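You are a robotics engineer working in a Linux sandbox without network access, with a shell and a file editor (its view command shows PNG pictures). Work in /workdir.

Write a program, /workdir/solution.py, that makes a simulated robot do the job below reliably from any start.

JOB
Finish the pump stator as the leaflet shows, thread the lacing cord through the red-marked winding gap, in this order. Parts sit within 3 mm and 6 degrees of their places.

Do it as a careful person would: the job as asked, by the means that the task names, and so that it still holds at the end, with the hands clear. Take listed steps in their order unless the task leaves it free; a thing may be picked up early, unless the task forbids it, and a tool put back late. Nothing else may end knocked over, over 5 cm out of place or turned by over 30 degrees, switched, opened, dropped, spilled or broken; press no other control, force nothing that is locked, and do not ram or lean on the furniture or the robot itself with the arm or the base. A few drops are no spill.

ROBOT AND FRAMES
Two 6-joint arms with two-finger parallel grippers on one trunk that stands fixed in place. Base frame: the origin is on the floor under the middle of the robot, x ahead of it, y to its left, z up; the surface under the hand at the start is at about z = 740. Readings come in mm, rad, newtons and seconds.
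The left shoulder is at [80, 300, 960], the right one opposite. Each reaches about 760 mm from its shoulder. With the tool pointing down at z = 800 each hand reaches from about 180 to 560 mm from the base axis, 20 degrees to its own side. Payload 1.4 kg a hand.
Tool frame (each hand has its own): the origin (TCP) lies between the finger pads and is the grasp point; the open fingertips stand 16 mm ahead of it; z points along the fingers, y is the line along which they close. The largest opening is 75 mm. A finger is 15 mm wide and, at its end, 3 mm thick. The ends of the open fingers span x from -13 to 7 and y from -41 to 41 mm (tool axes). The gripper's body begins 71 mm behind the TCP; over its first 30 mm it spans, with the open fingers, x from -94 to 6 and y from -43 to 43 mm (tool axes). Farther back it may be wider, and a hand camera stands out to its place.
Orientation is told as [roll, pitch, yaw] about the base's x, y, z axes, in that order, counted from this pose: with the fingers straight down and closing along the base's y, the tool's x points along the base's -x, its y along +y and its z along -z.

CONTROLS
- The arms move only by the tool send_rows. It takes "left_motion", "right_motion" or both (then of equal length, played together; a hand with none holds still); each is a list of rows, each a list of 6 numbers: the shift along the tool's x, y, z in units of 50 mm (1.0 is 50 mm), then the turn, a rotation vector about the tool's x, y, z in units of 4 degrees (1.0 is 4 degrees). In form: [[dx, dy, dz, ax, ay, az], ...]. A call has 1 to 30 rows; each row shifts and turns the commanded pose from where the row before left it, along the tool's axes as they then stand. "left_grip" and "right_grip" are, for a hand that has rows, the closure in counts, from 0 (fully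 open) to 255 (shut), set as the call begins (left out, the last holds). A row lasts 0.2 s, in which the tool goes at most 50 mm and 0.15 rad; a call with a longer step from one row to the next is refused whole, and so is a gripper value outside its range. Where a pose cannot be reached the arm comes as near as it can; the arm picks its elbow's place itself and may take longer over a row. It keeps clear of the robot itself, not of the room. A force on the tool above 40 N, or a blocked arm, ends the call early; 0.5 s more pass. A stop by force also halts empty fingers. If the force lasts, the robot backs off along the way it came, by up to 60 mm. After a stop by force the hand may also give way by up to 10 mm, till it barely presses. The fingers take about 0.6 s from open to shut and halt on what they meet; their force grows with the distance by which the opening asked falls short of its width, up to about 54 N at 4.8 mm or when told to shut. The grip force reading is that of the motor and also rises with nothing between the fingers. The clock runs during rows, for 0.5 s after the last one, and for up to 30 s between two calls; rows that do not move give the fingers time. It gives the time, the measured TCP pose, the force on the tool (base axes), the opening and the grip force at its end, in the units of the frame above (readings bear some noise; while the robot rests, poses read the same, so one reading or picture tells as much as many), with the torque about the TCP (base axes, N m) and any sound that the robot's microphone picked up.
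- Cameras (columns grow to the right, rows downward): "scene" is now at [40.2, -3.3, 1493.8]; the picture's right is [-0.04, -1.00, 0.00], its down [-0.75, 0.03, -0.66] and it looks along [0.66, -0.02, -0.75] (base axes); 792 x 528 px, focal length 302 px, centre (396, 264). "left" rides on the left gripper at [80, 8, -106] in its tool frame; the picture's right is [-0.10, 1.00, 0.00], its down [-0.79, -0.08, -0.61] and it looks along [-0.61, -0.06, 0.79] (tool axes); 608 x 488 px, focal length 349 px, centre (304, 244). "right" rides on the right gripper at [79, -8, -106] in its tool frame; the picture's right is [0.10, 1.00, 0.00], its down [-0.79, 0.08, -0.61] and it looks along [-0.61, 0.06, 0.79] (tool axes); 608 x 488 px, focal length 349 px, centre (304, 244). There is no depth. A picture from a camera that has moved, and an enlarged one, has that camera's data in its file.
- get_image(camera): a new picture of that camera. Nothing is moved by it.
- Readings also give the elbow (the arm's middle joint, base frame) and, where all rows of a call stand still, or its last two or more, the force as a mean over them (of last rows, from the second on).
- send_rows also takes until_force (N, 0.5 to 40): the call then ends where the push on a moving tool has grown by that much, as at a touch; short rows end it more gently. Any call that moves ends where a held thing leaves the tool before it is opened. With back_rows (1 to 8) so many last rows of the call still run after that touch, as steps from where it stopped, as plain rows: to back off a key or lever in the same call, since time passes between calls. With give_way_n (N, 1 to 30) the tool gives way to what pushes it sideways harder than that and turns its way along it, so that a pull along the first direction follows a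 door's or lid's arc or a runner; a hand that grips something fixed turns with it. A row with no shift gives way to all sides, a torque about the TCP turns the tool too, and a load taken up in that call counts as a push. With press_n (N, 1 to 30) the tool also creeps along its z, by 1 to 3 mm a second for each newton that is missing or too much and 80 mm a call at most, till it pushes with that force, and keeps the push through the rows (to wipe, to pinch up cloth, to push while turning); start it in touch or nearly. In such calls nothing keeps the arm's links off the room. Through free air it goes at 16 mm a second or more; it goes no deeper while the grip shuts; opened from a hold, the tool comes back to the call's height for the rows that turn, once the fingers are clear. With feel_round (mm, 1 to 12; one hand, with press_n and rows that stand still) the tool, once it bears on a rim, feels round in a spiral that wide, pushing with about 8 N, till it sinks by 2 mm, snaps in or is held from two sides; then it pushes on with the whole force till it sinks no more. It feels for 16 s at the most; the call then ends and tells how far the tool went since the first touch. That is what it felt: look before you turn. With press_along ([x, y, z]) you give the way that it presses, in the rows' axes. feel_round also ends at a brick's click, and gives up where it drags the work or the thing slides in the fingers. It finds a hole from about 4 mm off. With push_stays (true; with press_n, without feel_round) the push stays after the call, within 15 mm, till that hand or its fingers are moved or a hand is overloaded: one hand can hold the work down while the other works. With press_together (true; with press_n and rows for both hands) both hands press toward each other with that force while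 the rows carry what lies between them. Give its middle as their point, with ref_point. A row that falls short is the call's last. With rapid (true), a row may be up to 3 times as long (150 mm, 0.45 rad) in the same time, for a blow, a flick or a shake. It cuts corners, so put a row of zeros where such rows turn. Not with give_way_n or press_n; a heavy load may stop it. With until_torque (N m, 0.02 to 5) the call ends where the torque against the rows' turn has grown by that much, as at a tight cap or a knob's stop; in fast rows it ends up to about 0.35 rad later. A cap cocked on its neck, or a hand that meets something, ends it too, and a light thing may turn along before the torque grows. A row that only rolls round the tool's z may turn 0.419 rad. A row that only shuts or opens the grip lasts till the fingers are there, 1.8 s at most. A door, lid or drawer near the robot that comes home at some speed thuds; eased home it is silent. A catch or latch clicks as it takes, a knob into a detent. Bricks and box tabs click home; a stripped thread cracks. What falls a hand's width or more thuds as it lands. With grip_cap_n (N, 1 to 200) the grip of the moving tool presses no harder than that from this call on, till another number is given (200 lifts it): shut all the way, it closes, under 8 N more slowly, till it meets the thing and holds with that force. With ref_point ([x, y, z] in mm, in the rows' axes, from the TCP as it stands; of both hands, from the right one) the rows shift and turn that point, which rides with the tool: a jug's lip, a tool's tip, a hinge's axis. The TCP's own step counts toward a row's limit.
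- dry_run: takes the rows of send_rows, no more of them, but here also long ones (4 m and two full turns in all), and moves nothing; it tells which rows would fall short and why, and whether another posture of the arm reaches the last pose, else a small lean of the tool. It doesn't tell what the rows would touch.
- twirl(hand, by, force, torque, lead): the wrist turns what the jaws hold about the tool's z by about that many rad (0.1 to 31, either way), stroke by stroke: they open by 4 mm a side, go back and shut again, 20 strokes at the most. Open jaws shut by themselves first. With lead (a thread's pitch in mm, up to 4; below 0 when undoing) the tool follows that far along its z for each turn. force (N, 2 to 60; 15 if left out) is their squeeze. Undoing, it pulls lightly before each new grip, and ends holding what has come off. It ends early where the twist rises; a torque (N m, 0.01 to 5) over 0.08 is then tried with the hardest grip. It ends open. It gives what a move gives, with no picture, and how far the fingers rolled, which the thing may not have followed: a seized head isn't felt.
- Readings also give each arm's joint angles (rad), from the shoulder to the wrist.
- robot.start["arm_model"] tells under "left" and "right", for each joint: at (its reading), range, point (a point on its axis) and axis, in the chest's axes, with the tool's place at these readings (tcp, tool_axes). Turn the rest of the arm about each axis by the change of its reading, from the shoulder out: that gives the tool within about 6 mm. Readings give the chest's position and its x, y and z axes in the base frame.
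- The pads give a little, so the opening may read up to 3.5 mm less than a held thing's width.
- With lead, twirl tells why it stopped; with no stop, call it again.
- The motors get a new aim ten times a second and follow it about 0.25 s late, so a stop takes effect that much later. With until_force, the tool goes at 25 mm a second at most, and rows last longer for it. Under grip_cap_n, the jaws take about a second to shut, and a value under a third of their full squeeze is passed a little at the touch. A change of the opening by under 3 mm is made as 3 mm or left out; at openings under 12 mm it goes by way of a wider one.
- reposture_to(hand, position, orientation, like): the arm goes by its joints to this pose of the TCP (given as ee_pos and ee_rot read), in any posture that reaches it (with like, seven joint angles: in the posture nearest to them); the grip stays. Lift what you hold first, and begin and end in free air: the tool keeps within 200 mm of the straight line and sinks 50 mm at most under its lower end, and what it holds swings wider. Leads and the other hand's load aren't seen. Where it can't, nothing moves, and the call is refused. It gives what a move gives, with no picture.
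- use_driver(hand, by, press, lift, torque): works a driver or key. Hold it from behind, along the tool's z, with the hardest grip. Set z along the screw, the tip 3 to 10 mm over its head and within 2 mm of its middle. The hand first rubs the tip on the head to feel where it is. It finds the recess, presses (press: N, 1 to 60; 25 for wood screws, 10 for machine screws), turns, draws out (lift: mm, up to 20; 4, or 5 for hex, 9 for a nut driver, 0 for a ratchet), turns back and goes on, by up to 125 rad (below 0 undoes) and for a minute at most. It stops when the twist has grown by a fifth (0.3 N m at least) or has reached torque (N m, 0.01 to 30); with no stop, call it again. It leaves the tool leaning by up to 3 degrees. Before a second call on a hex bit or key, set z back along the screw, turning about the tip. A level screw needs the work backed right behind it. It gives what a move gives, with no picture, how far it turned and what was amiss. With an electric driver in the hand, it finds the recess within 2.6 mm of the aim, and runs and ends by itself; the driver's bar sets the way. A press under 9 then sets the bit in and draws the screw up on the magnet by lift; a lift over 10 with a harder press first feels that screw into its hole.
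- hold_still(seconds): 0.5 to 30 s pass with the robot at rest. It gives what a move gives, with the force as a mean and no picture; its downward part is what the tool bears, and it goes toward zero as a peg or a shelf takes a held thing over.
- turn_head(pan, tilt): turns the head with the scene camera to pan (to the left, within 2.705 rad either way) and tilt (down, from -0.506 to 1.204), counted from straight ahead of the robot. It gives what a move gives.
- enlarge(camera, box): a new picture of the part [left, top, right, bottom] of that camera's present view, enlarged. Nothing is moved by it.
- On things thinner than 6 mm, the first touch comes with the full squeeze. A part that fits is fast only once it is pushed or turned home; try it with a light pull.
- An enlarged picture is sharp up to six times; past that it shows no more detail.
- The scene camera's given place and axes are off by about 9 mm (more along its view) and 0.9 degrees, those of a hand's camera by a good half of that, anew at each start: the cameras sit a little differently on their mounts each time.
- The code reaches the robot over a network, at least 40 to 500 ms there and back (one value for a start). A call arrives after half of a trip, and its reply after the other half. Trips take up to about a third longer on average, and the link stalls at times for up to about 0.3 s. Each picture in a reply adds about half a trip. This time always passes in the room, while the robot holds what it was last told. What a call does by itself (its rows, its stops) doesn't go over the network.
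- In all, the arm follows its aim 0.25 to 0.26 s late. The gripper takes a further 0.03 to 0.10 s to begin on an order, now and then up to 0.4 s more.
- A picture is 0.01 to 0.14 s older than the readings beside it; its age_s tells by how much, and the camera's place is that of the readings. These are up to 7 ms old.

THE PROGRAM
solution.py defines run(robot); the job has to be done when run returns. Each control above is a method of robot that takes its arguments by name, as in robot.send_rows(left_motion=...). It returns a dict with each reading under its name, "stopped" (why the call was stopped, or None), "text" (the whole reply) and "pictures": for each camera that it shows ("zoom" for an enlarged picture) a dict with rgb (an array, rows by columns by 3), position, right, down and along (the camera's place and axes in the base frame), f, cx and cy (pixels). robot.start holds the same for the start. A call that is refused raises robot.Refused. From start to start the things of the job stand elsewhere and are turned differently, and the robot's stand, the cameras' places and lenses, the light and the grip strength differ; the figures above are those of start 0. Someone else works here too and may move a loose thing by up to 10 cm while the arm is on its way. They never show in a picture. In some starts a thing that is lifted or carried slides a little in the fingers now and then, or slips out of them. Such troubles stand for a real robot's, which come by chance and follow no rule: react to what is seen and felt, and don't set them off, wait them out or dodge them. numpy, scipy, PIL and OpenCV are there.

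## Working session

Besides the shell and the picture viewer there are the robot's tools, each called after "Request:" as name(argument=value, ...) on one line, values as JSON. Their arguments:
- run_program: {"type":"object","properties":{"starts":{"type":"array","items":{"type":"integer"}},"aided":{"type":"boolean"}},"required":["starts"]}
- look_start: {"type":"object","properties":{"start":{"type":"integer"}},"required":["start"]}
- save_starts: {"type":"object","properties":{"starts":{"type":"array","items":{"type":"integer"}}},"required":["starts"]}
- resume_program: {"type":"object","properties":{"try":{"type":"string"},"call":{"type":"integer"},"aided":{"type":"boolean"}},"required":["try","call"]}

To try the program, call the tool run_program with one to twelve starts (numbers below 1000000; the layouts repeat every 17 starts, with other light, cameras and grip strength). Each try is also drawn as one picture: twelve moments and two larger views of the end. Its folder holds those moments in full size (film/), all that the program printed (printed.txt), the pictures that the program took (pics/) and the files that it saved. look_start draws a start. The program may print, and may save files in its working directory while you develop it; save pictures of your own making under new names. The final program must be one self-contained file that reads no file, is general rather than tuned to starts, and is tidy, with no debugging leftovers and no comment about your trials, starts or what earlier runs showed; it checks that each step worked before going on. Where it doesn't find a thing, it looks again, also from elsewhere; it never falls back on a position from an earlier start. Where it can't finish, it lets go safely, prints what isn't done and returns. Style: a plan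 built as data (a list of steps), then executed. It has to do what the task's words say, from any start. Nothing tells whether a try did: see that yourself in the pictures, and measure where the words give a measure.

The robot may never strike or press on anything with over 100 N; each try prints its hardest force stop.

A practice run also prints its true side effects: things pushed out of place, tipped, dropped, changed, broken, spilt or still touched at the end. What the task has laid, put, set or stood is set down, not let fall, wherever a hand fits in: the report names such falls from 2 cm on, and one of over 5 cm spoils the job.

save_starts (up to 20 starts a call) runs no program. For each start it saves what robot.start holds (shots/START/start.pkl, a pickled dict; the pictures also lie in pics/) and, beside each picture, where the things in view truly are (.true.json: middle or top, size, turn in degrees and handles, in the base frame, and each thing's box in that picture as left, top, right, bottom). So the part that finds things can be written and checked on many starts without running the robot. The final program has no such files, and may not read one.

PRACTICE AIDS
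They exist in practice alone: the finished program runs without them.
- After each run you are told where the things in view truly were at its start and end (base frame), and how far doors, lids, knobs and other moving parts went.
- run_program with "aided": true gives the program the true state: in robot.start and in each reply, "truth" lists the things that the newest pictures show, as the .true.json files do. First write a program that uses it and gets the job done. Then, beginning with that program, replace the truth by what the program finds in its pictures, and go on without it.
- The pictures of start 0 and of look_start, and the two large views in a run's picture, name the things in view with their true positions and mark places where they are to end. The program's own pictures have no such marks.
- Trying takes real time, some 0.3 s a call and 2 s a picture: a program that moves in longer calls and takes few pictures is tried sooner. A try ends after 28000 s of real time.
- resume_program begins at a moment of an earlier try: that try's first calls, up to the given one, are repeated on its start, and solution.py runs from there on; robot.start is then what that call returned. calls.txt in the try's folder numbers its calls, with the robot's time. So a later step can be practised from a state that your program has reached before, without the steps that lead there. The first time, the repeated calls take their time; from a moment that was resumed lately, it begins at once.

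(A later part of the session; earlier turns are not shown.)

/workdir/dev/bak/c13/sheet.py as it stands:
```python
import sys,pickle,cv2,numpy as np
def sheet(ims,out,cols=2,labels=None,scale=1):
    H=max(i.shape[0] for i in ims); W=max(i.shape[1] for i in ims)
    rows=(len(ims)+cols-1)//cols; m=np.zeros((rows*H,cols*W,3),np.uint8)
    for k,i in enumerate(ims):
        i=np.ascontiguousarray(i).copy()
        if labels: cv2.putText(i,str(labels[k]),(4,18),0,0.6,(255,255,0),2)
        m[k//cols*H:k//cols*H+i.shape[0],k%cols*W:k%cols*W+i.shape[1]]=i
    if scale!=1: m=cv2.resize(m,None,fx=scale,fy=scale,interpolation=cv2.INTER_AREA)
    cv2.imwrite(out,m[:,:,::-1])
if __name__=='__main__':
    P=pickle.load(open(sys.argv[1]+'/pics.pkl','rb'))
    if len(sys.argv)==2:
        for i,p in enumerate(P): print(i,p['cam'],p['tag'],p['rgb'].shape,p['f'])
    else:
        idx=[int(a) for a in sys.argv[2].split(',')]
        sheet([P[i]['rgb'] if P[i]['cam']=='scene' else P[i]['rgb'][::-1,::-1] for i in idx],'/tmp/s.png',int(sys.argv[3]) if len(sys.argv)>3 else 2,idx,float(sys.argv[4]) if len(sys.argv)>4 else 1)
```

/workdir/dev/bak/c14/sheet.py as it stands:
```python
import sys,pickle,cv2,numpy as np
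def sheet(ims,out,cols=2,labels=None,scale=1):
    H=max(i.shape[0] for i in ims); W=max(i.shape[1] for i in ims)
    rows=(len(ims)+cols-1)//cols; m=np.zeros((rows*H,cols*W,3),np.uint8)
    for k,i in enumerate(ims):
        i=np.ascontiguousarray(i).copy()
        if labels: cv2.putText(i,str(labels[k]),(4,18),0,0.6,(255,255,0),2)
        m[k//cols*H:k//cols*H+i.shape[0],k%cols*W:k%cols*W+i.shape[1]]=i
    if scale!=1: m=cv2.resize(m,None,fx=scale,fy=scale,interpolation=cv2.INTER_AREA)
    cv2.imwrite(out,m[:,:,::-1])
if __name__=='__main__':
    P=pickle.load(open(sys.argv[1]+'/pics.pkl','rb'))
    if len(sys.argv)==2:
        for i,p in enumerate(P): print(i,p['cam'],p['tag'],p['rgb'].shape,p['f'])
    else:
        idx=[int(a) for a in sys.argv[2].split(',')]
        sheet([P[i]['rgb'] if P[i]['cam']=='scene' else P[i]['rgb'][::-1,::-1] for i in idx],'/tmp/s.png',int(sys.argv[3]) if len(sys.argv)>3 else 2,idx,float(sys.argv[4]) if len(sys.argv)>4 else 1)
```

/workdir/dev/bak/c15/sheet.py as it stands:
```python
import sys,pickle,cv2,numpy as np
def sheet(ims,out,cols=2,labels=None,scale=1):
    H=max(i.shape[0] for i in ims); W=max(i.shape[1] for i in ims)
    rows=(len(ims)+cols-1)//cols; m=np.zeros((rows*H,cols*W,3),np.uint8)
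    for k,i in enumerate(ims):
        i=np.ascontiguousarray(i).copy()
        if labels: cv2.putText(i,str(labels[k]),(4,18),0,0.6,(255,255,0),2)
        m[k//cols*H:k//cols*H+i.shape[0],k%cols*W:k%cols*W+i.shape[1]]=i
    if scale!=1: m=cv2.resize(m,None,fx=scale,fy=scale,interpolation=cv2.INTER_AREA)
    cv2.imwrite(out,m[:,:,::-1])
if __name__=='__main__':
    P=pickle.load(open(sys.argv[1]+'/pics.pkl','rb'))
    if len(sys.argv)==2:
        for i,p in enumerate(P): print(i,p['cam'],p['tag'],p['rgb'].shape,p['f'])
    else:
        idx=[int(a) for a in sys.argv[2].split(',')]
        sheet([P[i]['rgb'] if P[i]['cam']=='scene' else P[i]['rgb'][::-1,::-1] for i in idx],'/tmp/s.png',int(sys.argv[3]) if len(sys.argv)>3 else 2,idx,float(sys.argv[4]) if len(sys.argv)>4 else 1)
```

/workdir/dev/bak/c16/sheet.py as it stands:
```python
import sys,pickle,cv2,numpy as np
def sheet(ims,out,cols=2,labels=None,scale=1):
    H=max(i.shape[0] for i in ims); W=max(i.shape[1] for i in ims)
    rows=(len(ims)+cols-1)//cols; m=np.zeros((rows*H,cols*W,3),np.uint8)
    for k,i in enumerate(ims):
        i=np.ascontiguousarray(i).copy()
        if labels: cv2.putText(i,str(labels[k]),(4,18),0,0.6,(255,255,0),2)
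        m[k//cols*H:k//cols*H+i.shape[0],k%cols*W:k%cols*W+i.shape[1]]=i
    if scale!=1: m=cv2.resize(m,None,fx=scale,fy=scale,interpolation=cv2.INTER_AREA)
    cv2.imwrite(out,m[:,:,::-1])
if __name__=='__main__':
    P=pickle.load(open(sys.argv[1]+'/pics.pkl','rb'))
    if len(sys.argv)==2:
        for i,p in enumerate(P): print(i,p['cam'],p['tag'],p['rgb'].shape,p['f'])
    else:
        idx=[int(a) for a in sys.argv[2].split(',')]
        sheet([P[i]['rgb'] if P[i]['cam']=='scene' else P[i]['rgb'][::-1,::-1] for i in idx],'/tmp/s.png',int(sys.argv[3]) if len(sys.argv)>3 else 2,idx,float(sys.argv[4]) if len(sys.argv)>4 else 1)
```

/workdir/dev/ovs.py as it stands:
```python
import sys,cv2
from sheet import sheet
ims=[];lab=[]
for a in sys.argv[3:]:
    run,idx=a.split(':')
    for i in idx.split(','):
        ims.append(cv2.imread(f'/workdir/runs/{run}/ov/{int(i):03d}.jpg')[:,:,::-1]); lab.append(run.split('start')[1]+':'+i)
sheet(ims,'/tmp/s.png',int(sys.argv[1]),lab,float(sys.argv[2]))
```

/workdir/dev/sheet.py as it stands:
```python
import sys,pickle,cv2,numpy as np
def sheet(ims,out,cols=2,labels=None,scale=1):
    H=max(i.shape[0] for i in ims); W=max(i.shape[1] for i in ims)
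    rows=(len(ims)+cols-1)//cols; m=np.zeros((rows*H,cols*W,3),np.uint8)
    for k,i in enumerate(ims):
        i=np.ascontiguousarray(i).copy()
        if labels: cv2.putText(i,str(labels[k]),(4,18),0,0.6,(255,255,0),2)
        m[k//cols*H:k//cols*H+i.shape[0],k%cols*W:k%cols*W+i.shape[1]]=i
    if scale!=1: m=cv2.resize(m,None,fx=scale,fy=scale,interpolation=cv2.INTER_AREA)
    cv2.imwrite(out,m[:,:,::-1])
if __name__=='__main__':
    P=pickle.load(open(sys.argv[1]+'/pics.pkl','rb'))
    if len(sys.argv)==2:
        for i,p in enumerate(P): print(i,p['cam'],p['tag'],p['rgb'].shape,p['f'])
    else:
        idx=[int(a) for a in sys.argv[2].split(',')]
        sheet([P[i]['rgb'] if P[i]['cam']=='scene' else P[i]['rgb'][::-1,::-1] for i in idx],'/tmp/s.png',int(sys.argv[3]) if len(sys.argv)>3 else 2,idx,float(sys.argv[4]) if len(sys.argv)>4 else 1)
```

```bash
cd /workdir; grep -E "bore" runs/063_start*/log.txt | cut -c1-120; sed -n '/c115 t281 bite/,/c126 /p;/c189 t442 bite/,/c203 /p' runs/063_start134/log.txt | cut -c1-170; grep -h -E " astride \[" runs/063_start*/log.txt | grep -v "astride \[ov" | cut -c1-120; cd dev; ./py ovs.py 4 0.75 063_start134:53,54,55,56,76,77,89,137
```

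```text
runs/063_start0/log.txt:  458 c81 t183 bore 32 [(22.0), (26.999999999999996)] 8.49 
runs/063_start101/log.txt:  845 c124 t370 bore 32 [(22.0), (26.999999999999996)] 9.86 
runs/063_start118/log.txt:  826 c129 t350 bore 32 [(22.0), (26.999999999999996)] 10.13 
runs/063_start134/log.txt:  529 c86 t218 bore 26 [(27.0), (29.0)] 11.33 
runs/063_start134/log.txt:  653 c132 t326 bore 26 [(27.0), (29.0)] 10.55 
runs/063_start134/log.txt:  727 c163 t394 bore 26 [(27.0), (29.0)] 10.42 
runs/063_start18/log.txt:  513 c84 t195 bore 22 [(29.0), (29.0)] 9.16 
runs/063_start19/log.txt:  553 c82 t232 bore 22 [(29.0), (29.0)] 21.03 
runs/063_start20/log.txt:  704 c111 t298 bore 32 [(22.0), (26.999999999999996)] 9.54 
runs/063_start23/log.txt:  599 c86 t258 bore 30 [(23.0), (29.0)] 11.84 
runs/063_start27/log.txt:  459 c81 t184 bore 22 [(29.0), (29.0)] 46.94 
runs/063_start322/log.txt:  790 c126 t339 bore 32 [(22.0), (26.999999999999996)] 9.88 
runs/063_start7/log.txt:  517 c85 t214 bore 34 [(20.0), (24.999999999999996)] 13.69 
runs/063_start84/log.txt:  854 c133 t392 bore 32 [(22.0), (26.999999999999996)] 11.63 
  595 c115 t281 bite 17.90 
  595 c115 t281 CHECKPOINT 115 pushed 
  598 c116 t290 TEXT ["right hand out of reach, approached as far as the arm can: row 2 (row 2: the arm can't take that pose from this posture; short by 5.0 mm and 0.0 ra
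  599 c117 t292   settle [  4.7   10.34 -17.13] [ 1.46 -0.34  7.15] 
  600 c118 t293   settle [ 10.68   5.24 -19.14] [-4.43 -3.32  6.63] 
  601 c119 t294 TEXT ["right hand out of reach, approached as far as the arm can: row 1 (row 1: the arm can't take that pose from this posture; short by 5.0 mm and 0.0 ra
  601 c119 t294   settle [ 10.88   5.24 -19.03] [-4.3 -2.7  6.3] 
  605 c120 t294   stator wide 0.17 59 -> 0.24 84 [ 5.39 -4.66  2.   -0.13 -0.01  0.04] 
  605 c120 t294 stator right 0.17 59 [-1.52  0.83  0.31  0.01  0.    0.05] [ov54]
  605 c120 t294   lead 42.80 [ 3.19 -2.45  0.26] lag [ 14.47  13.54 -19.15] [-4.3 -2.7  6.3] 
  612 c123 t302 astride [ 4.33 -0.01 -5.44  0.4  -0.79 -0.14] [1.92 0.58 0.29] [ov55]
  614 c125 t304 closed 0.00 [ 2.77 -0.91 -5.65  0.16 -0.38  0.02] [-2.7  -2.44 -0.39] [ov56]
  619 c127 t310 route [0, 1] 0.71 11.65 25 
  624 c129 t312 stator right 0.73 201 [ 0.   -1.79  0.47 -0.   -0.03  0.01] [ov57]
  626 c130 t312 stator right 0.74 203 [ 0.03  0.07  0.02  0.05 -0.02  0.02] [ov58]
  637 c130 t312 SEATED 0.74 50 [   4.98  -12.21    0.67    0.02  -35.6  -176.44] 
  637 c130 t312 examine right [ov59]
  637 c130 t312 TRUTH lbo a-135.9 r44.6 z1 t0 y-112 
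  650 c131 t312 TROUBLE no finger reaches the lacing bodkin Traceback (most recent call last):
  File "/workdir/dev/job.py", line 65, in attempt
    return step.action(self, *step.arguments)
           ~~~~~~~~~~~^^^^^^^^^^^^^^^^^^^^^^^
  File "/workdir/dev/lace.py", line 128, in draw_out
    self.change_ends(seat)
    ~~~~~~~~~~~~~~~~^^^^^^
  File "/workdir/dev/lace.py", line 97, in change_ends
    self.look_over(seat, wide)
    ~~~~~~~~~~~~~~^^^^^^^^^^^^
  File "/workdir/dev/lace.py", line 60, in look_over
    self.nudge(seat, *push)
    ~~~~~~~~~~^^^^^^^^^^^^^
  File "/workdir/dev/work.py", line 189, in nudge
    arm, first, last = self.fingering(part, way, points, goal)
                       ~~~~~~~~~~~~~~^^^^^^^^^^^^^^^^^^^^^^^^^
  File "/workdir/dev/work.py", line 182, in fingering
    raise Trouble(f"no finger reaches the {part.NAME}")
arm.Trouble: no finger reaches the lacing bodkin
 [ov60]
  650 c131 t312 CHECKPOINT 131 trouble 
  652 c132 t326 TEXT ["right hand out of reach, approached as far as the arm can: row 7 (row 7: the arm can't take that pose from this posture; short by 5.0 mm and 0.0 ra
  653 c132 t326 bore 26 [(27.0), (29.0)] 10.55 
  656 c132 t326 vantage left 1.00 1 [-183.14  182.38  186.51] 
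  657 c132 t326 route [0, 1] 1.87 14 25 
  665 c134 t331 stator left 0.67 405 [-2.25 -1.53  0.12 -0.07  0.32 -0.04] [ov61]
  665 c134 t331 route [0, 59, 1] 3.66 10.10 25 
  672 c136 t338 stator right 0.74 114 [ 1.07  0.34 -1.46  0.02  0.11 -0.07] [ov62]
  674 c137 t341   settle [17.29  8.25  5.5 ] [-0.46  0.08  1.07] 
  675 c138 t343   settle [4.37 2.34 3.58] [-3.27 -1.17  0.38] 
  676 c139 t345   settle [0.61 0.07 0.37] [-1.67 -0.43 -0.38] 
  676 c139 t345   lead 11.48 [ 0.27 -0.27  0.37] lag [17.94  8.54  7.63] [-1.67 -0.43 -0.38] 
  677 c140 t346   lead 6.09 [-0.09  0.09 -1.87] lag [15.81  6.87  6.35] [1.15 0.66 0.89] 
  678 c141 t348   lead 4.03 [-0.25  0.25 -0.09] lag [16.17  7.7   7.27] [-1.1   0.02  1.46] 
  679 c142 t349   lead 2.41 [-0.1   0.1   1.27] lag [16.72  8.3   8.76] [0.77 0.21 0.83] 
  680 c143 t350   lead 1.69 [-0.09  0.09  1.29] lag [17.86  9.55  9.54] [-3.18 -1.95  0.58] 
  681 c144 t352   lead 1.60 [ 0.09 -0.09  0.91] lag [19.12 10.55  9.94] [-3.62 -1.85  0.9 ] 
  682 c145 t353   lead 1.42 [ 0.36 -0.36  0.97] lag [20.38 11.15 10.77] [-2.43 -2.55  3.08] 
  682 c146 t355   lead 1.40 [ 0.35 -0.35  1.  ] lag [21.58 11.94 11.38] [-5.75 -3.94  2.74] 
  683 c147 t356   lead 1.33 [ 0.4  -0.4   0.91] lag [22.65 12.59 12.16] [-4.91 -3.58  2.41] 
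  684 c148 t358   lead 1.14 [ 0.46 -0.46  0.98] lag [23.63 13.03 13.05] [-4.75 -4.27  4.43] 
  684 c149 t358 pinch [ov63]
  687 c150 t360 cord 2.40 
  687 c150 t360   lead 3.55 [-5.82  5.49  0.7 ] lag [24.15 11.53 12.88] [-3.42 -2.35  3.06] 
  689 c151 t361   lead 3.36 [-5.37  5.05  0.68] lag [23.85 14.66 13.92] [-5.13 -5.08  4.87] 
  691 c152 t363   lead 3.33 [-5.08  4.8   0.59] lag [23.66 18.03 14.8 ] [-6.1  -5.59  4.51] 
  693 c153 t364   lead 2.82 [-5.    4.73  0.56] lag [23.11 21.08 15.52] [-9.8  -9.12  7.69] 
  694 c154 t364 pushed [ov64]
  700 c157 t370 route [0, 1] 1.88 14 25 
  703 c158 t374 route [0, 75, 1] 2.79 7.91 25 
  709 c160 t378 stator right 0.70 202 [-0.35 -0.61  0.09 -0.19 -0.21  0.19] [ov65]
  711 c161 t378 stator right 0.72 198 [ 0.09  0.02 -0.03  0.13  0.08 -0.04] [ov66]
  717 c161 t378 SEATED 0.81 54 [  5.02 -12.99  -0.67   0.06  35.81 176.4 ] 
  717 c161 t378 examine right [ov67]
  717 c161 t378 TRUTH lbo a-137.8 r43.2 z1 t0 y-113 
  725 c162 t378 TROUBLE no finger reaches the lacing bodkin Traceback (most recent call last):
  File "/workdir/dev/job.py", line 65, in attempt
    return step.action(self, *step.arguments)
           ~~~~~~~~~~~^^^^^^^^^^^^^^^^^^^^^^^
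  File "/workdir/dev/lace.py", line 128, in draw_out
    self.change_ends(seat)
    ~~~~~~~~~~~~~~~~^^^^^^
  File "/workdir/dev/lace.py", line 91, in change_ends
    bite = edge - (Stator.OUTSIDE - Bodkin.LENGTH + self.look_over(seat, wide))
                                                    ~~~~~~~~~~~~~~^^^^^^^^^^^^
  File "/workdir/dev/lace.py", line 60, in look_over
    self.nudge(seat, *push)
    ~~~~~~~~~~^^^^^^^^^^^^^
  File "/workdir/dev/work.py", line 189, in nudge
    arm, first, last = self.fingering(part, way, points, goal)
                       ~~~~~~~~~~~~~~^^^^^^^^^^^^^^^^^^^^^^^^^
  File "/workdir/dev/work.py", line 182, in fingering
    raise Trouble(f"no finger reaches the {part.NAME}")
arm.Trouble: no finger reaches the lacing bodkin
 [ov68]
  725 c162 t378 CHECKPOINT 162 trouble 
  727 c163 t394 bore 26 [(27.0), (29.0)] 10.42 
  727 c163 t394 vantage left 1.00 1 [-169.7   199.46  177.45] 
  728 c163 t394 route [0, 1] 1.87 14 25 
  734 c165 t399 stator left 0.68 386 [-1.57 -0.58  0.37 -0.15  0.16  0.06] [ov69]
  735 c165 t399 route [0, 51, 1] 3.52 9.12 25 
  741 c167 t406 stator right 0.79 125 [ 0.69  0.8  -1.03  0.07  0.12  0.12] [ov70]
  742 c168 t409   settle [18.39  7.28  5.13] [ 0.11 -0.21  0.97] 
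  743 c169 t411   settle [3.63 2.52 2.91] [-2.49 -1.05  0.43] 
  744 c170 t412   settle [0.25 0.26 1.41] [-2.2  -1.    0.52] 
  744 c170 t412   lead 11.36 [-0.01  0.01  1.41] lag [17.87  8.11  7.84] [-2.2  -1.    0.52] 
  745 c171 t414   lead 8.20 [-0.12  0.12  0.04] lag [17.36  7.93  8.1 ] [ 0.32  0.21 -0.28] 
  746 c172 t415   lead 5.46 [-0.53  0.53 -1.03] lag [16.92  8.48  7.45] [ 0.13 -0.23  1.87] 
  747 c173 t417   lead 4.43 [-0.53  0.53  1.92] lag [17.81 10.    9.78] [-2.91 -1.89  0.85] 
  748 c174 t418   lead 2.15 [-0.3   0.3   0.12] lag [17.88 10.24  9.13] [-2.19 -1.48  0.18] 
  749 c175 t420   lead 1.96 [-0.1   0.1   0.18] lag [19.29 11.61  9.26] [-4.11 -3.16  1.5 ] 
  750 c176 t421   lead 1.85 [-0.05  0.05  0.03] lag [20.58 12.93  9.22] [-3.86 -3.46  2.5 ] 
  750 c177 t422   lead 1.76 [-0.11  0.11 -0.14] lag [21.61 14.24  9.38] [-3.42 -3.68  3.69] 
  751 c178 t424   lead 1.69 [-0.1   0.1   0.09] lag [22.59 15.48  9.9 ] [-4.96 -5.58  6.76] 
  752 c179 t424 pinch [ov71]
  754 c180 t426 cord 2.80 
  754 c180 t426   lead 2.18 [-4.7   4.82 -0.25] lag [24.04 12.85  9.7 ] [-4.25 -3.77  4.81] 
  756 c181 t428   lead 2.09 [-4.57  4.63 -0.14] lag [23.64 15.94 10.45] [-8.13 -7.06  5.78] 
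  757 c182 t428 pushed [ov72]
  762 c185 t433 route [0, 1] 1.87 14 25 
  764 c186 t437 route [0, 82, 1] 2.67 5.34 25 
  768 c188 t442 stator right 0.74 199 [-1.26  1.09  0.18  0.14  0.04  0.3 ] [ov73]
  770 c189 t442 stator right 0.76 200 [-0.02  0.05  0.05  0.02  0.    0.07] [ov74]
  776 c189 t442 SEATED 0.74 48 [  5.04  -6.11  -5.07   0.08  19.23 178.96] 
  776 c189 t442 examine right [ov75]
  776 c189 t442 TRUTH lbo a-135.0 r41.0 z1 t0 y-123 
  776 c189 t442 bite 19.26 
  776 c189 t442 bite 19.26 
  776 c189 t442 CHECKPOINT 189 pushed 
  776 c189 t442 CHECKPOINT 189 pushed 
  781 c191 t453   settle [ 20.71  14.4  -15.39] [-3.62 -2.64  7.38] 
  781 c191 t453   settle [ 20.71  14.4  -15.39] [-3.62 -2.64  7.38] 
  782 c192 t455   settle [ 28.23   7.62 -18.53] [-7.45 -3.45 10.59] 
  782 c192 t455   settle [ 28.23   7.62 -18.53] [-7.45 -3.45 10.59] 
  783 c193 t457   settle [ 28.17   8.04 -18.79] [-7.71 -2.72 12.62] 
  783 c193 t457   settle [ 28.17   8.04 -18.79] [-7.71 -2.72 12.62] 
  784 c194 t459   settle [ 27.23   8.92 -18.68] [-9.34 -3.15 13.77] 
  784 c194 t459   settle [ 27.23   8.92 -18.68] [-9.34 -3.15 13.77] 
  785 c195 t460   settle [ 26.9    9.28 -18.47] [-10.38  -3.36  14.84] 
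  785 c195 t460   settle [ 26.9    9.28 -18.47] [-10.38  -3.36  14.84] 
  789 c197 t462   stator wide 0.17 55 -> 0.69 217 [-6.83  6.57  1.37 -0.14 -0.54  0.41] 
  789 c197 t462   stator wide 0.17 55 -> 0.69 217 [-6.83  6.57  1.37 -0.14 -0.54  0.41] 
  789 c197 t462 stator right 0.69 217 [-6.83  6.57  1.37 -0.14 -0.54  0.41] [ov76]
  789 c197 t462 stator right 0.69 217 [-6.83  6.57  1.37 -0.14 -0.54  0.41] [ov76]
  789 c197 t462   lead 46.95 [9.72 7.87 6.07] lag [ 53.35   0.9  -41.41] [-7.84 -1.13 16.81] 
  789 c197 t462   lead 46.95 [9.72 7.87 6.07] lag [ 53.35   0.9  -41.41] [-7.84 -1.13 16.81] 
  795 c200 t473 astride [-15.78 -25.06  32.48  -4.2    4.56  -0.32] [-12.33  -6.42  28.44] [ov77]
  795 c200 t473 astride [-15.78 -25.06  32.48  -4.2    4.56  -0.32] [-12.33  -6.42  28.44] [ov77]
  797 c202 t475 closed 0.00 [-11.74 -23.09  32.13  -3.69   3.55  -0.46] [-12.58  -6.69  27.32] [ov78]
  797 c202 t475 closed 0.00 [-11.74 -23.09  32.13  -3.69   3.55  -0.46] [-12.58  -6.69  27.32] [ov78]
  800 c204 t481 route [0, 1] 0.68 11.65 25 
  800 c204 t481 route [0, 1] 0.68 11.65 25 
  803 c206 t483 stator right 0.69 231 [-0.2  -0.77  0.43  0.25  0.13  0.12] [ov79]
  803 c206 t483 stator right 0.69 231 [-0.2  -0.77  0.43  0.25  0.13  0.12] [ov79]
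  805 c207 t483 stator right 0.73 219 [-0.01  0.05 -0.01 -0.04 -0.04  0.03] [ov80]
  805 c207 t483 stator right 0.73 219 [-0.01  0.05 -0.01 -0.04 -0.04  0.03] [ov80]
  813 c207 t483 SEATED 0.74 48 [  5.04  -5.97  -5.07   0.07  18.95 179.  ] 
  813 c207 t483 SEATED 0.74 48 [  5.04  -5.97  -5.07   0.07  18.95 179.  ] 
  813 c207 t483 examine right [ov81]
  813 c207 t483 examine right [ov81]
  813 c207 t483 TRUTH lbo a-135.0 r41.0 z1 t0 y-123 
  813 c207 t483 TRUTH lbo a-135.0 r41.0 z1 t0 y-123 
  813 c207 t483 route [0, 6, 1] 2.77 8.38 25 
  813 c207 t483 route [0, 6, 1] 2.77 8.38 25 
  820 c209 t495 stator right 0.78 120 [-0.86  1.18 -0.56  0.1   0.08  0.2 ] [ov82]
  820 c209 t495 stator right 0.78 120 [-0.86  1.18 -0.56  0.1   0.08  0.2 ] [ov82]
  822 c210 t498   settle [17.74  8.09  5.9 ] [ 0.21 -0.22  1.09] 
  822 c210 t498   settle [17.74  8.09  5.9 ] [ 0.21 -0.22  1.09] 
  823 c211 t500   settle [3.28 1.42 4.01] [-1.87 -0.98  0.17] 
  823 c211 t500   settle [3.28 1.42 4.01] [-1.87 -0.98  0.17] 
  824 c212 t502   settle [0.87 0.27 1.24] [-1.65 -0.36 -0.19] 
  824 c212 t502   settle [0.87 0.27 1.24] [-1.65 -0.36 -0.19] 
  824 c212 t502   lead 11.81 [ 0.3  -0.3   1.24] lag [17.69  7.88  9.17] [-1.65 -0.36 -0.19] 
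  824 c212 t502   lead 11.81 [ 0.3  -0.3   1.24] lag [17.69  7.88  9.17] [-1.65 -0.36 -0.19] 
  825 c213 t503   lead 7.99 [ 0.21 -0.21 -0.54] lag [16.84  7.05  8.94] [ 0.92  0.51 -0.04] 
  825 c213 t503   lead 7.99 [ 0.21 -0.21 -0.54] lag [16.84  7.05  8.94] [ 0.92  0.51 -0.04] 
  826 c214 t504   lead 6.25 [-0.6   0.6  -1.87] lag [16.91  8.53  7.62] [-0.86 -0.02  1.31] 
  826 c214 t504   lead 6.25 [-0.6   0.6  -1.87] lag [16.91  8.53  7.62] [-0.86 -0.02  1.31] 
  826 c215 t506   lead 5.35 [ 0.41 -0.41  2.5 ] lag [19.04  9.36 10.87] [-2.09 -1.22  0.5 ] 
  826 c215 t506   lead 5.35 [ 0.41 -0.41  2.5 ] lag [19.04  9.36 10.87] [-2.09 -1.22  0.5 ] 
  827 c216 t507   lead 2.68 [ 0.16 -0.16  1.11] lag [18.93  9.32 11.2 ] [-1.02 -1.17  1.17] 
  827 c216 t507   lead 2.68 [ 0.16 -0.16  1.11] lag [18.93  9.32 11.2 ] [-1.02 -1.17  1.17] 
  828 c217 t509   lead 2.51 [ 0.16 -0.16  0.75] lag [20.67 10.87 11.51] [-3.65 -2.13  0.8 ] 
  828 c217 t509   lead 2.51 [ 0.16 -0.16  0.75] lag [20.67 10.87 11.51] [-3.65 -2.13  0.8 ] 
  829 c218 t510   lead 2.32 [ 0.25 -0.25  0.81] lag [22.5  12.32 12.02] [-5.06 -3.58  1.84] 
  829 c218 t510   lead 2.32 [ 0.25 -0.25  0.81] lag [22.5  12.32 12.02] [-5.06 -3.58  1.84] 
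  829 c219 t512   lead 2.18 [ 0.25 -0.25  0.82] lag [24.04 13.66 12.85] [-5.59 -4.02  4.15] 
  829 c219 t512   lead 2.18 [ 0.25 -0.25  0.82] lag [24.04 13.66 12.85] [-5.59 -4.02  4.15] 
  830 c220 t513   lead 2.05 [ 0.26 -0.26  0.79] lag [25.47 14.93 13.67] [-6.12 -6.12  5.21] 
  830 c220 t513   lead 2.05 [ 0.26 -0.26  0.79] lag [25.47 14.93 13.67] [-6.12 -6.12  5.21] 
  831 c221 t513 pinch [ov83]
  831 c221 t513 pinch [ov83]
  833 c222 t515 cord 2.10 
  833 c222 t515 cord 2.10 
  833 c222 t515   lead 2.63 [-0.27  0.01  0.57] lag [29.12 11.27 13.96] [-8.09 -6.3   6.98] 
  833 c222 t515   lead 2.63 [-0.27  0.01  0.57] lag [29.12 11.27 13.96] [-8.09 -6.3   6.98] 
  833 c223 t515 pushed [ov84]
  833 c223 t515 pushed [ov84]
  836 c224 t517 TEXT ["right hand out of reach, approached as far as the arm can: row 1 (row 1: the arm can't take that pose from this posture; short by 0.0 mm and 0.052 
  836 c224 t517 TEXT ["right hand out of reach, approached as far as the arm can: row 1 (row 1: the arm can't take that pose from this posture; short by 0.0 mm and 0.052 
  838 c226 t520 route [0, 53, 1] 2.74 7.66 25 
  838 c226 t520 route [0, 53, 1] 2.74 7.66 25 
  842 c228 t525 stator right 0.63 174 [-0.75  1.5   0.47  0.02 -0.06  0.27] [ov85]
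  842 c228 t525 stator right 0.63 174 [-0.75  1.5   0.47  0.02 -0.06  0.27] [ov85]
  843 c229 t525 stator right 0.71 189 [ 0.06  0.02 -0.04  0.06 -0.01 -0.01] [ov86]
< truncated lines 218-1158 >
...bodkin [] [ov260]
 1458 c540 t1268 lying lacing bodkin [((0.56), (0.74), ([168.,  88., -89.]), ([-0.98, -0.19, -0.  ])), ((0.23), (0.41), ([169.,  87., -89.]), ([-0.98, -0.2 ,  0.  ]))] [o
 1458 c540 t1268 lying lacing bodkin [((0.56), (0.74), ([168.,  88., -89.]), ([-0.98, -0.19, -0.  ])), ((0.23), (0.41), ([169.,  87., -89.]), ([-0.98, -0.2 ,  0.  ]))] [o
 1459 c540 t1268 vantage left 1.00 1 [-131.75   44.72  362.02] 
 1459 c540 t1268 vantage left 1.00 1 [-131.75   44.72  362.02] 
 1459 c540 t1268 route [0, 1] 2.84 12.20 25 
 1459 c540 t1268 route [0, 1] 2.84 12.20 25 
 1462 c542 t1274 rests 0.00 0 [0. 0. 0. 0. 0. 0.] [ov262]
 1462 c542 t1274 rests 0.00 0 [0. 0. 0. 0. 0. 0.] [ov262]
 1462 c542 t1274 study [(0, 0.0, 0.0, ([167.7,  87.5, -89. ]), ([ 0.01, -1.  , -0.  ])), (0, 0.0, 0.0, ([167.7,  87.5, -89. ]), ([-1.  , -0.01, -0.  ])), (0, 0.0, 0.0, ([
 1462 c542 t1274 study [(0, 0.0, 0.0, ([167.7,  87.5, -89. ]), ([ 0.01, -1.  , -0.  ])), (0, 0.0, 0.0, ([167.7,  87.5, -89. ]), ([-1.  , -0.01, -0.  ])), (0, 0.0, 0.0, ([
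 1463 c543 t1274 lying lacing bodkin [((0.06), (0.21), ([-75., -33., -89.]), ([-1.  ,  0.01, -0.  ]))] [ov264]
 1463 c543 t1274 lying lacing bodkin [((0.06), (0.21), ([-75., -33., -89.]), ([-1.  ,  0.01, -0.  ]))] [ov264]
 1465 c544 t1274 lying lacing bodkin [((0.09), (0.35), ([ -60., -304.,  -89.]), ([ 0.01, -1.  ,  0.  ])), ((0.09), (0.34), ([ -60., -255.,  -89.]), ([-0., -1., -0.])), ((
 1465 c544 t1274 lying lacing bodkin [((0.09), (0.35), ([ -60., -304.,  -89.]), ([ 0.01, -1.  ,  0.  ])), ((0.09), (0.34), ([ -60., -255.,  -89.]), ([-0., -1., -0.])), ((
 1466 c545 t1274 lying lacing bodkin [] [ov266]
 1466 c545 t1274 lying lacing bodkin [] [ov266]
 1467 c546 t1274 lying lacing bodkin [] [ov267]
 1467 c546 t1274 lying lacing bodkin [] [ov267]
 1467 c546 t1274 vantage left 1.00 1 [ 32.91   5.41 346.  ] 
 1467 c546 t1274 vantage left 1.00 1 [ 32.91   5.41 346.  ] 
 1467 c546 t1274 route [0, 1] 1.08 12.20 25 
 1467 c546 t1274 route [0, 1] 1.08 12.20 25 
 1469 c548 t1281 lying lacing bodkin [((0.04), (0.17), ([-84., -52., -89.]), ([-0.98, -0.21,  0.  ]))] [ov268]
 1469 c548 t1281 lying lacing bodkin [((0.04), (0.17), ([-84., -52., -89.]), ([-0.98, -0.21,  0.  ]))] [ov268]
 1470 c548 t1281 vantage left 0.00 41 [-81.1  111.1  281.26] 
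 1470 c548 t1281 vantage left 0.00 41 [-81.1  111.1  281.26] 
 1470 c548 t1281 route [0, 17, 16, 1] 2.15 12.85 25 
 1470 c548 t1281 route [0, 17, 16, 1] 2.15 12.85 25 
 1473 c550 t1287 lying lacing bodkin [] [ov269]
 1473 c550 t1287 lying lacing bodkin [] [ov269]
 1473 c550 t1287 vantage right 1.00 1 [-125.22 -130.97  297.83] 
 1473 c550 t1287 vantage right 1.00 1 [-125.22 -130.97  297.83] 
 1473 c550 t1287 route [0, 1] 1.73 14 25 
 1473 c550 t1287 route [0, 1] 1.73 14 25 
 1476 c552 t1291 lying lacing bodkin [((0.07), (0.3), ([-62., -55., -89.]), ([-0.54, -0.84,  0.  ])), ((0.04), (0.17), ([-56., -56., -89.]), ([-0.54, -0.84, -0.  ]))] [ov
 1476 c552 t1291 lying lacing bodkin [((0.07), (0.3), ([-62., -55., -89.]), ([-0.54, -0.84,  0.  ])), ((0.04), (0.17), ([-56., -56., -89.]), ([-0.54, -0.84, -0.  ]))] [ov
 1476 c552 t1291 vantage right 1.00 1 [-181.84  -59.21  277.18] 
 1476 c552 t1291 vantage right 1.00 1 [-181.84  -59.21  277.18] 
 1476 c552 t1291 route [0, 1] 0.90 14 25 
 1476 c552 t1291 route [0, 1] 0.90 14 25 
 1478 c554 t1295 lying lacing bodkin [] [ov271]
 1478 c554 t1295 lying lacing bodkin [] [ov271]
 1478 c554 t1295 vantage left 1.00 1 [ 90.11  27.66 305.35] 
 1478 c554 t1295 vantage left 1.00 1 [ 90.11  27.66 305.35] 
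 1478 c554 t1295 route [0, 4, 1] 2.02 12.85 25 
 1478 c554 t1295 route [0, 4, 1] 2.02 12.85 25 
 1481 c556 t1299 lying lacing bodkin [] [ov272]
 1481 c556 t1299 lying lacing bodkin [] [ov272]
 1481 c556 t1299 vantage left 1.00 1 [-31.28 -50.2  289.33] 
 1481 c556 t1299 vantage left 1.00 1 [-31.28 -50.2  289.33] 
 1481 c556 t1299 route [0, 1] 1.12 14 25 
 1481 c556 t1299 route [0, 1] 1.12 14 25 
 1484 c558 t1303 lying lacing bodkin [((0.11), (0.37), ([-114.,  432.,  -89.]), ([-1.  ,  0.04,  0.  ])), ((0.1), (0.32), ([-114.,  430.,  -89.]), ([-1.  , -0.06,  0.  ])
 1484 c558 t1303 lying lacing bodkin [((0.11), (0.37), ([-114.,  432.,  -89.]), ([-1.  ,  0.04,  0.  ])), ((0.1), (0.32), ([-114.,  430.,  -89.]), ([-1.  , -0.06,  0.  ])
 1484 c558 t1303 route [0, 1] 2.18 14 25 
 1484 c558 t1303 route [0, 1] 2.18 14 25 
 1486 c559 t1308 route [0, 1] 2.23 14 25 
 1486 c559 t1308 route [0, 1] 2.23 14 25 
 1489 c561 t1312 lying lacing bodkin [((0.5), (0.74), ([170.,  88., -89.]), ([-0.98, -0.19,  0.  ])), ((0.16), (0.37), ([166.,  86., -89.]), ([-0.98, -0.19,  0.  ])), ((0
 1489 c561 t1312 lying lacing bodkin [((0.5), (0.74), ([170.,  88., -89.]), ([-0.98, -0.19,  0.  ])), ((0.16), (0.37), ([166.,  86., -89.]), ([-0.98, -0.19,  0.  ])), ((0
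 1490 c562 t1312 lying lacing bodkin [] [ov275]
 1490 c562 t1312 lying lacing bodkin [] [ov275]
 1491 c563 t1312 lying lacing bodkin [] [ov276]
 1491 c563 t1312 lying lacing bodkin [] [ov276]
 1492 c564 t1312 lying lacing bodkin [((0.24), (0.55), ([ -40., -488.,  -89.]), ([ 0.72, -0.69,  0.  ])), ((0.23), (0.55), ([ -41., -488.,  -89.]), ([ 0.73, -0.69,  0.  ]
 1492 c564 t1312 lying lacing bodkin [((0.24), (0.55), ([ -40., -488.,  -89.]), ([ 0.72, -0.69,  0.  ])), ((0.23), (0.55), ([ -41., -488.,  -89.]), ([ 0.73, -0.69,  0.  ]
 1493 c565 t1312 lying lacing bodkin [((0.25), (0.47), ([ -43., -485.,  -89.]), ([ 0.73, -0.69,  0.  ])), ((0.24), (0.47), ([ -43., -485.,  -89.]), ([ 0.73, -0.69,  0.  ]
 1493 c565 t1312 lying lacing bodkin [((0.25), (0.47), ([ -43., -485.,  -89.]), ([ 0.73, -0.69,  0.  ])), ((0.24), (0.47), ([ -43., -485.,  -89.]), ([ 0.73, -0.69,  0.  ]
 1495 c566 t1312 lying lacing bodkin [] [ov279]
 1495 c566 t1312 lying lacing bodkin [] [ov279]
 1496 c567 t1312 lying lacing bodkin [((0.11), (0.26), ([-78., 437., -89.]), ([-0.45, -0.89,  0.  ])), ((0.11), (0.26), ([-78., 437., -89.]), ([-0.45, -0.89,  0.  ])), ((
 1496 c567 t1312 lying lacing bodkin [((0.11), (0.26), ([-78., 437., -89.]), ([-0.45, -0.89,  0.  ])), ((0.11), (0.26), ([-78., 437., -89.]), ([-0.45, -0.89,  0.  ])), ((
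 1497 c568 t1312 lying lacing bodkin [((0.04), (0.17), ([-13., 438., -89.]), ([-1.,  0.,  0.])), ((0.04), (0.19), ([  3., 434., -89.]), ([ 0.86, -0.51, -0.  ])), ((0.04),
 1497 c568 t1312 lying lacing bodkin [((0.04), (0.17), ([-13., 438., -89.]), ([-1.,  0.,  0.])), ((0.04), (0.19), ([  3., 434., -89.]), ([ 0.86, -0.51, -0.  ])), ((0.04),
 1498 c569 t1312 lying lacing bodkin [((0.18), (0.41), ([-109.,  432.,  -89.]), ([ 0.69, -0.72,  0.  ])), ((0.17), (0.48), ([-101.,  429.,  -89.]), ([ 0.81, -0.58,  0.  ]
 1498 c569 t1312 lying lacing bodkin [((0.18), (0.41), ([-109.,  432.,  -89.]), ([ 0.69, -0.72,  0.  ])), ((0.17), (0.48), ([-101.,  429.,  -89.]), ([ 0.81, -0.58,  0.  ]
 1498 c569 t1312 vantage left 1.00 1 [-191.36   39.3   282.49] 
 1498 c569 t1312 vantage left 1.00 1 [-191.36   39.3   282.49] 
 1499 c569 t1312 route [0, 1] 2.00 14 25 
 1499 c569 t1312 route [0, 1] 2.00 14 25 
 1501 c571 t1324 lying lacing bodkin [] [ov283]
 1501 c571 t1324 lying lacing bodkin [] [ov283]
 1501 c571 t1324 vantage right 1.00 1 [ -94.19 -167.42  290.92] 
 1501 c571 t1324 vantage right 1.00 1 [ -94.19 -167.42  290.92] 
 1501 c571 t1324 route [0, 1] 1.02 14 25 
 1501 c571 t1324 route [0, 1] 1.02 14 25 
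 1504 c573 t1328 lying lacing bodkin [((0.09), (0.32), ([-58., -55., -89.]), ([-0.65, -0.76, -0.  ])), ((0.06), (0.21), ([-57., -56., -89.]), ([-0.61, -0.79, -0.  ])), ((
 1504 c573 t1328 lying lacing bodkin [((0.09), (0.32), ([-58., -55., -89.]), ([-0.65, -0.76, -0.  ])), ((0.06), (0.21), ([-57., -56., -89.]), ([-0.61, -0.79, -0.  ])), ((
 1504 c573 t1328 vantage left 1.00 1 [ 52.53  25.32 294.53] 
 1504 c573 t1328 vantage left 1.00 1 [ 52.53  25.32 294.53] 
 1504 c573 t1328 route [0, 1] 1.03 14 25 
 1504 c573 t1328 route [0, 1] 1.03 14 25 
 1506 c575 t1332 lying lacing bodkin [((0.08), (0.34), ([-65., 255., -89.]), ([-0.86, -0.51,  0.  ])), ((0.08), (0.28), ([-50., 266., -89.]), ([-0.9 , -0.44,  0.  ])), ((
 1506 c575 t1332 lying lacing bodkin [((0.08), (0.34), ([-65., 255., -89.]), ([-0.86, -0.51,  0.  ])), ((0.08), (0.28), ([-50., 266., -89.]), ([-0.9 , -0.44,  0.  ])), ((
 1507 c575 t1332 vantage right 0.00 41 [-192.75  -17.92  298.58] 
 1507 c575 t1332 vantage right 0.00 41 [-192.75  -17.92  298.58] 
 1507 c575 t1332 route [0, 1] 0.83 14 25 
 1507 c575 t1332 route [0, 1] 0.83 14 25 
 1509 c577 t1335 lying lacing bodkin [((0.13), (0.26), ([ -35., -471.,  -89.]), ([ 0.98, -0.21, -0.  ])), ((0.11), (0.27), ([ -50., -469.,  -89.]), ([ 1.  , -0.09,  0.  ]
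 1509 c577 t1335 lying lacing bodkin [((0.13), (0.26), ([ -35., -471.,  -89.]), ([ 0.98, -0.21, -0.  ])), ((0.11), (0.27), ([ -50., -469.,  -89.]), ([ 1.  , -0.09,  0.  ]
 1509 c577 t1335 vantage right 1.00 1 [-196.38    5.48  282.94] 
 1509 c577 t1335 vantage right 1.00 1 [-196.38    5.48  282.94] 
 1509 c577 t1335 route [0, 1] 1.79 14 25 
 1509 c577 t1335 route [0, 1] 1.79 14 25 
 1512 c579 t1340 lying lacing bodkin [] [ov287]
 1512 c579 t1340 lying lacing bodkin [] [ov287]
 1512 c579 t1340 vantage right 1.00 1 [ 75.06 -27.25 273.86] 
 1512 c579 t1340 vantage right 1.00 1 [ 75.06 -27.25 273.86] 
 1512 c579 t1340 route [0, 1] 0.98 14 25 
 1512 c579 t1340 route [0, 1] 0.98 14 25 
 1514 c581 t1344 lying lacing bodkin [((0.08), (0.34), ([ -71., -360.,  -89.]), ([-0.94, -0.34,  0.  ])), ((0.06), (0.25), ([ -64., -359.,  -89.]), ([-0.94, -0.34,  0.  ]
 1514 c581 t1344 lying lacing bodkin [((0.08), (0.34), ([ -71., -360.,  -89.]), ([-0.94, -0.34,  0.  ])), ((0.06), (0.25), ([ -64., -359.,  -89.]), ([-0.94, -0.34,  0.  ]
 1514 c581 t1344 vantage left 1.00 1 [-87.47 -83.04 310.97] 
 1514 c581 t1344 vantage left 1.00 1 [-87.47 -83.04 310.97] 
 1514 c581 t1344 route [0, 1] 1.06 14 25 
 1514 c581 t1344 route [0, 1] 1.06 14 25 
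 1517 c583 t1347 lying lacing bodkin [((0.11), (0.27), ([-83., 437., -89.]), ([-0.57, -0.82,  0.  ])), ((0.09), (0.23), ([-111.,  438.,  -89.]), ([-1.  , -0.02, -0.  ])),
 1517 c583 t1347 lying lacing bodkin [((0.11), (0.27), ([-83., 437., -89.]), ([-0.57, -0.82,  0.  ])), ((0.09), (0.23), ([-111.,  438.,  -89.]), ([-1.  , -0.02, -0.  ])),
 1517 c583 t1347 vantage left 1.00 1 [-156.23 -105.49  271.82] 
 1517 c583 t1347 vantage left 1.00 1 [-156.23 -105.49  271.82] 
 1517 c583 t1347 route [0, 1] 0.63 14 25 
 1517 c583 t1347 route [0, 1] 0.63 14 25 
 1519 c585 t1350 lying lacing bodkin [((0.18), (0.5), ([-79., 437., -89.]), ([-0.59, -0.81, -0.  ])), ((0.15), (0.39), ([-79., 439., -89.]), ([-0.57, -0.82, -0.  ])), ((0
 1519 c585 t1350 lying lacing bodkin [((0.18), (0.5), ([-79., 437., -89.]), ([-0.59, -0.81, -0.  ])), ((0.15), (0.39), ([-79., 439., -89.]), ([-0.57, -0.82, -0.  ])), ((0
 1519 c585 t1350 vantage left 1.00 1 [ 42.52 -85.07 288.45] 
 1519 c585 t1350 vantage left 1.00 1 [ 42.52 -85.07 288.45] 
 1519 c585 t1350 route [0, 1] 1.12 14 25 
 1519 c585 t1350 route [0, 1] 1.12 14 25 
 1521 c587 t1354 lying lacing bodkin [((0.1), (0.24), ([-108.,  436.,  -89.]), ([ 0.73, -0.68, -0.  ])), ((0.1), (0.24), ([-85., 438., -89.]), ([-0.58, -0.82,  0.  ])), (
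 1521 c587 t1354 lying lacing bodkin [((0.1), (0.24), ([-108.,  436.,  -89.]), ([ 0.73, -0.68, -0.  ])), ((0.1), (0.24), ([-85., 438., -89.]), ([-0.58, -0.82,  0.  ])), (
 1522 c588 t1354 TROUBLE the lacing bodkin is not where it should be Traceback (most recent call last):
 1522 c588 t1354 TROUBLE the lacing bodkin is not where it should be Traceback (most recent call last):
  File "/workdir/dev/job.py", line 65, in attempt
  File "/workdir/dev/job.py", line 65, in attempt
    return step.action(self, *step.arguments)
    return step.action(self, *step.arguments)
           ~~~~~~~~~~~^^^^^^^^^^^^^^^^^^^^^^^
           ~~~~~~~~~~~^^^^^^^^^^^^^^^^^^^^^^^
  File "/workdir/dev/lace.py", line 126, in draw_out
  File "/workdir/dev/lace.py", line 126, in draw_out
    self.fit(seat)
    self.fit(seat)
    ~~~~~~~~^^^^^^
    ~~~~~~~~^^^^^^
  File "/workdir/dev/work.py", line 240, in fit
  File "/workdir/dev/work.py", line 240, in fit
    self.place(seat)
    self.place(seat)
    ~~~~~~~~~~^^^^^^
    ~~~~~~~~~~^^^^^^
  File "/workdir/dev/work.py", line 224, in place
  File "/workdir/dev/work.py", line 224, in place
    chain = self.plan_for(seat)
    chain = self.plan_for(seat)
  File "/workdir/dev/work.py", line 207, in plan_for
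  File "/workdir/dev/work.py", line 207, in plan_for
    self.find(parts[0])
    self.find(parts[0])
    ~~~~~~~~~^^^^^^^^^^
    ~~~~~~~~~^^^^^^^^^^
  File "/workdir/dev/hands.py", line 282, in find
  File "/workdir/dev/hands.py", line 282, in find
    raise Lost(part)
    raise Lost(part)
arm.Lost: the lacing bodkin is not where it should be
arm.Lost: the lacing bodkin is not where it should be
 [ov292]
 [ov292]
 1522 c588 t1354 CHECKPOINT 588 trouble 
 1522 c588 t1354 CHECKPOINT 588 trouble 
 1522 c588 t1354 GAVE UP drawing the bodkin out of the gap the lacing bodkin is not where it should be 
 1522 c588 t1354 GAVE UP drawing the bodkin out of the gap the lacing bodkin is not where it should be 
 1522 c588 t1354 route [0, 1] 0.88 14 25 
 1522 c588 t1354 route [0, 1] 0.88 14 25 
 1524 c589 t1359 route [0, 1] 2.38 14 25 
 1524 c589 t1359 route [0, 1] 2.38 14 25 
 1527 c591 t1364 end [ov293]
 1527 c591 t1364 end [ov293]
 1527 c591 t1364 TRUTH  
 1527 c591 t1364 TRUTH  
  573 c119 t265 astride [ 1.66  3.85 -2.89  0.54 -0.67 -0.06] [2.26 1.6  0.3 ] [ov55]
  925 c165 t456 astride [ 2.3   1.92 -2.47  0.32 -0.43  0.16] [ 3.25  3.65 -0.04] [ov69]
  896 c166 t428 astride [ 2.    2.5  -3.31  0.37 -0.39  0.23] [3.93 4.15 0.11] [ov72]
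  612 c123 t302 astride [ 4.33 -0.01 -5.44  0.4  -0.79 -0.14] [1.92 0.58 0.29] [ov55]
  795 c200 t473 astride [-15.78 -25.06  32.48  -4.2    4.56  -0.32] [-12.33  -6.42  28.44] [ov77]
  862 c236 t547 astride [-14.81 -23.4   33.36  -3.04   2.89  -1.06] [-10.29 -10.09  20.59] [ov89]
  920 c268 t615 astride [-14.38 -20.87  33.55  -2.57   2.99  -0.72] [-9.61 -9.12 20.76] [ov101]
  976 c302 t686 astride [-18.46 -18.67  33.92  -2.62   3.96  -1.11] [-11.66  -9.27  21.51] [ov113]
 1031 c334 t756 astride [-18.19 -15.5   33.88  -2.58   3.56  -0.76] [-11.99  -8.02  22.57] [ov125]
 1087 c371 t830 astride [-12.78 -16.7   34.07  -2.4    2.84  -0.85] [-9.44 -7.75 23.99] [ov137]
  599 c129 t279 astride [ 0.96  0.34  2.41  0.19 -0.15 -0.14] [-5.21 -4.07 -0.62] [ov53]
  670 c125 t334 astride [ 0.11  1.16 -1.61 -0.21 -0.32  0.09] [3.32 1.37 0.57] [ov55]
  803 c149 t384 astride [ 2.54  0.82 -2.21  0.22 -0.4  -0.3 ] [6.02 3.11 0.  ] [ov64]
  707 c130 t362 astride [ 1.47  1.47 -0.99  0.04 -0.09 -0.08] [-0.52  0.16 -0.9 ] [ov58]
  572 c121 t262 astride [-0.3   0.07  0.27  0.05 -0.1   0.19] [-0.66 -0.3  -0.26] [ov53]
  859 c164 t412 astride [ 2.31  2.43 -3.82  0.35 -0.31  0.15] [4.26 4.27 0.16] [ov69]
  596 c122 t294 astride [ 1.65  2.72 -3.56  0.27 -0.2   0.51] [5.25 5.56 0.08] [ov53]
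  931 c174 t478 astride [ 2.89  2.22 -3.39  0.41 -0.65 -0.03] [ 5.62  5.47 -0.16] [ov73]
```

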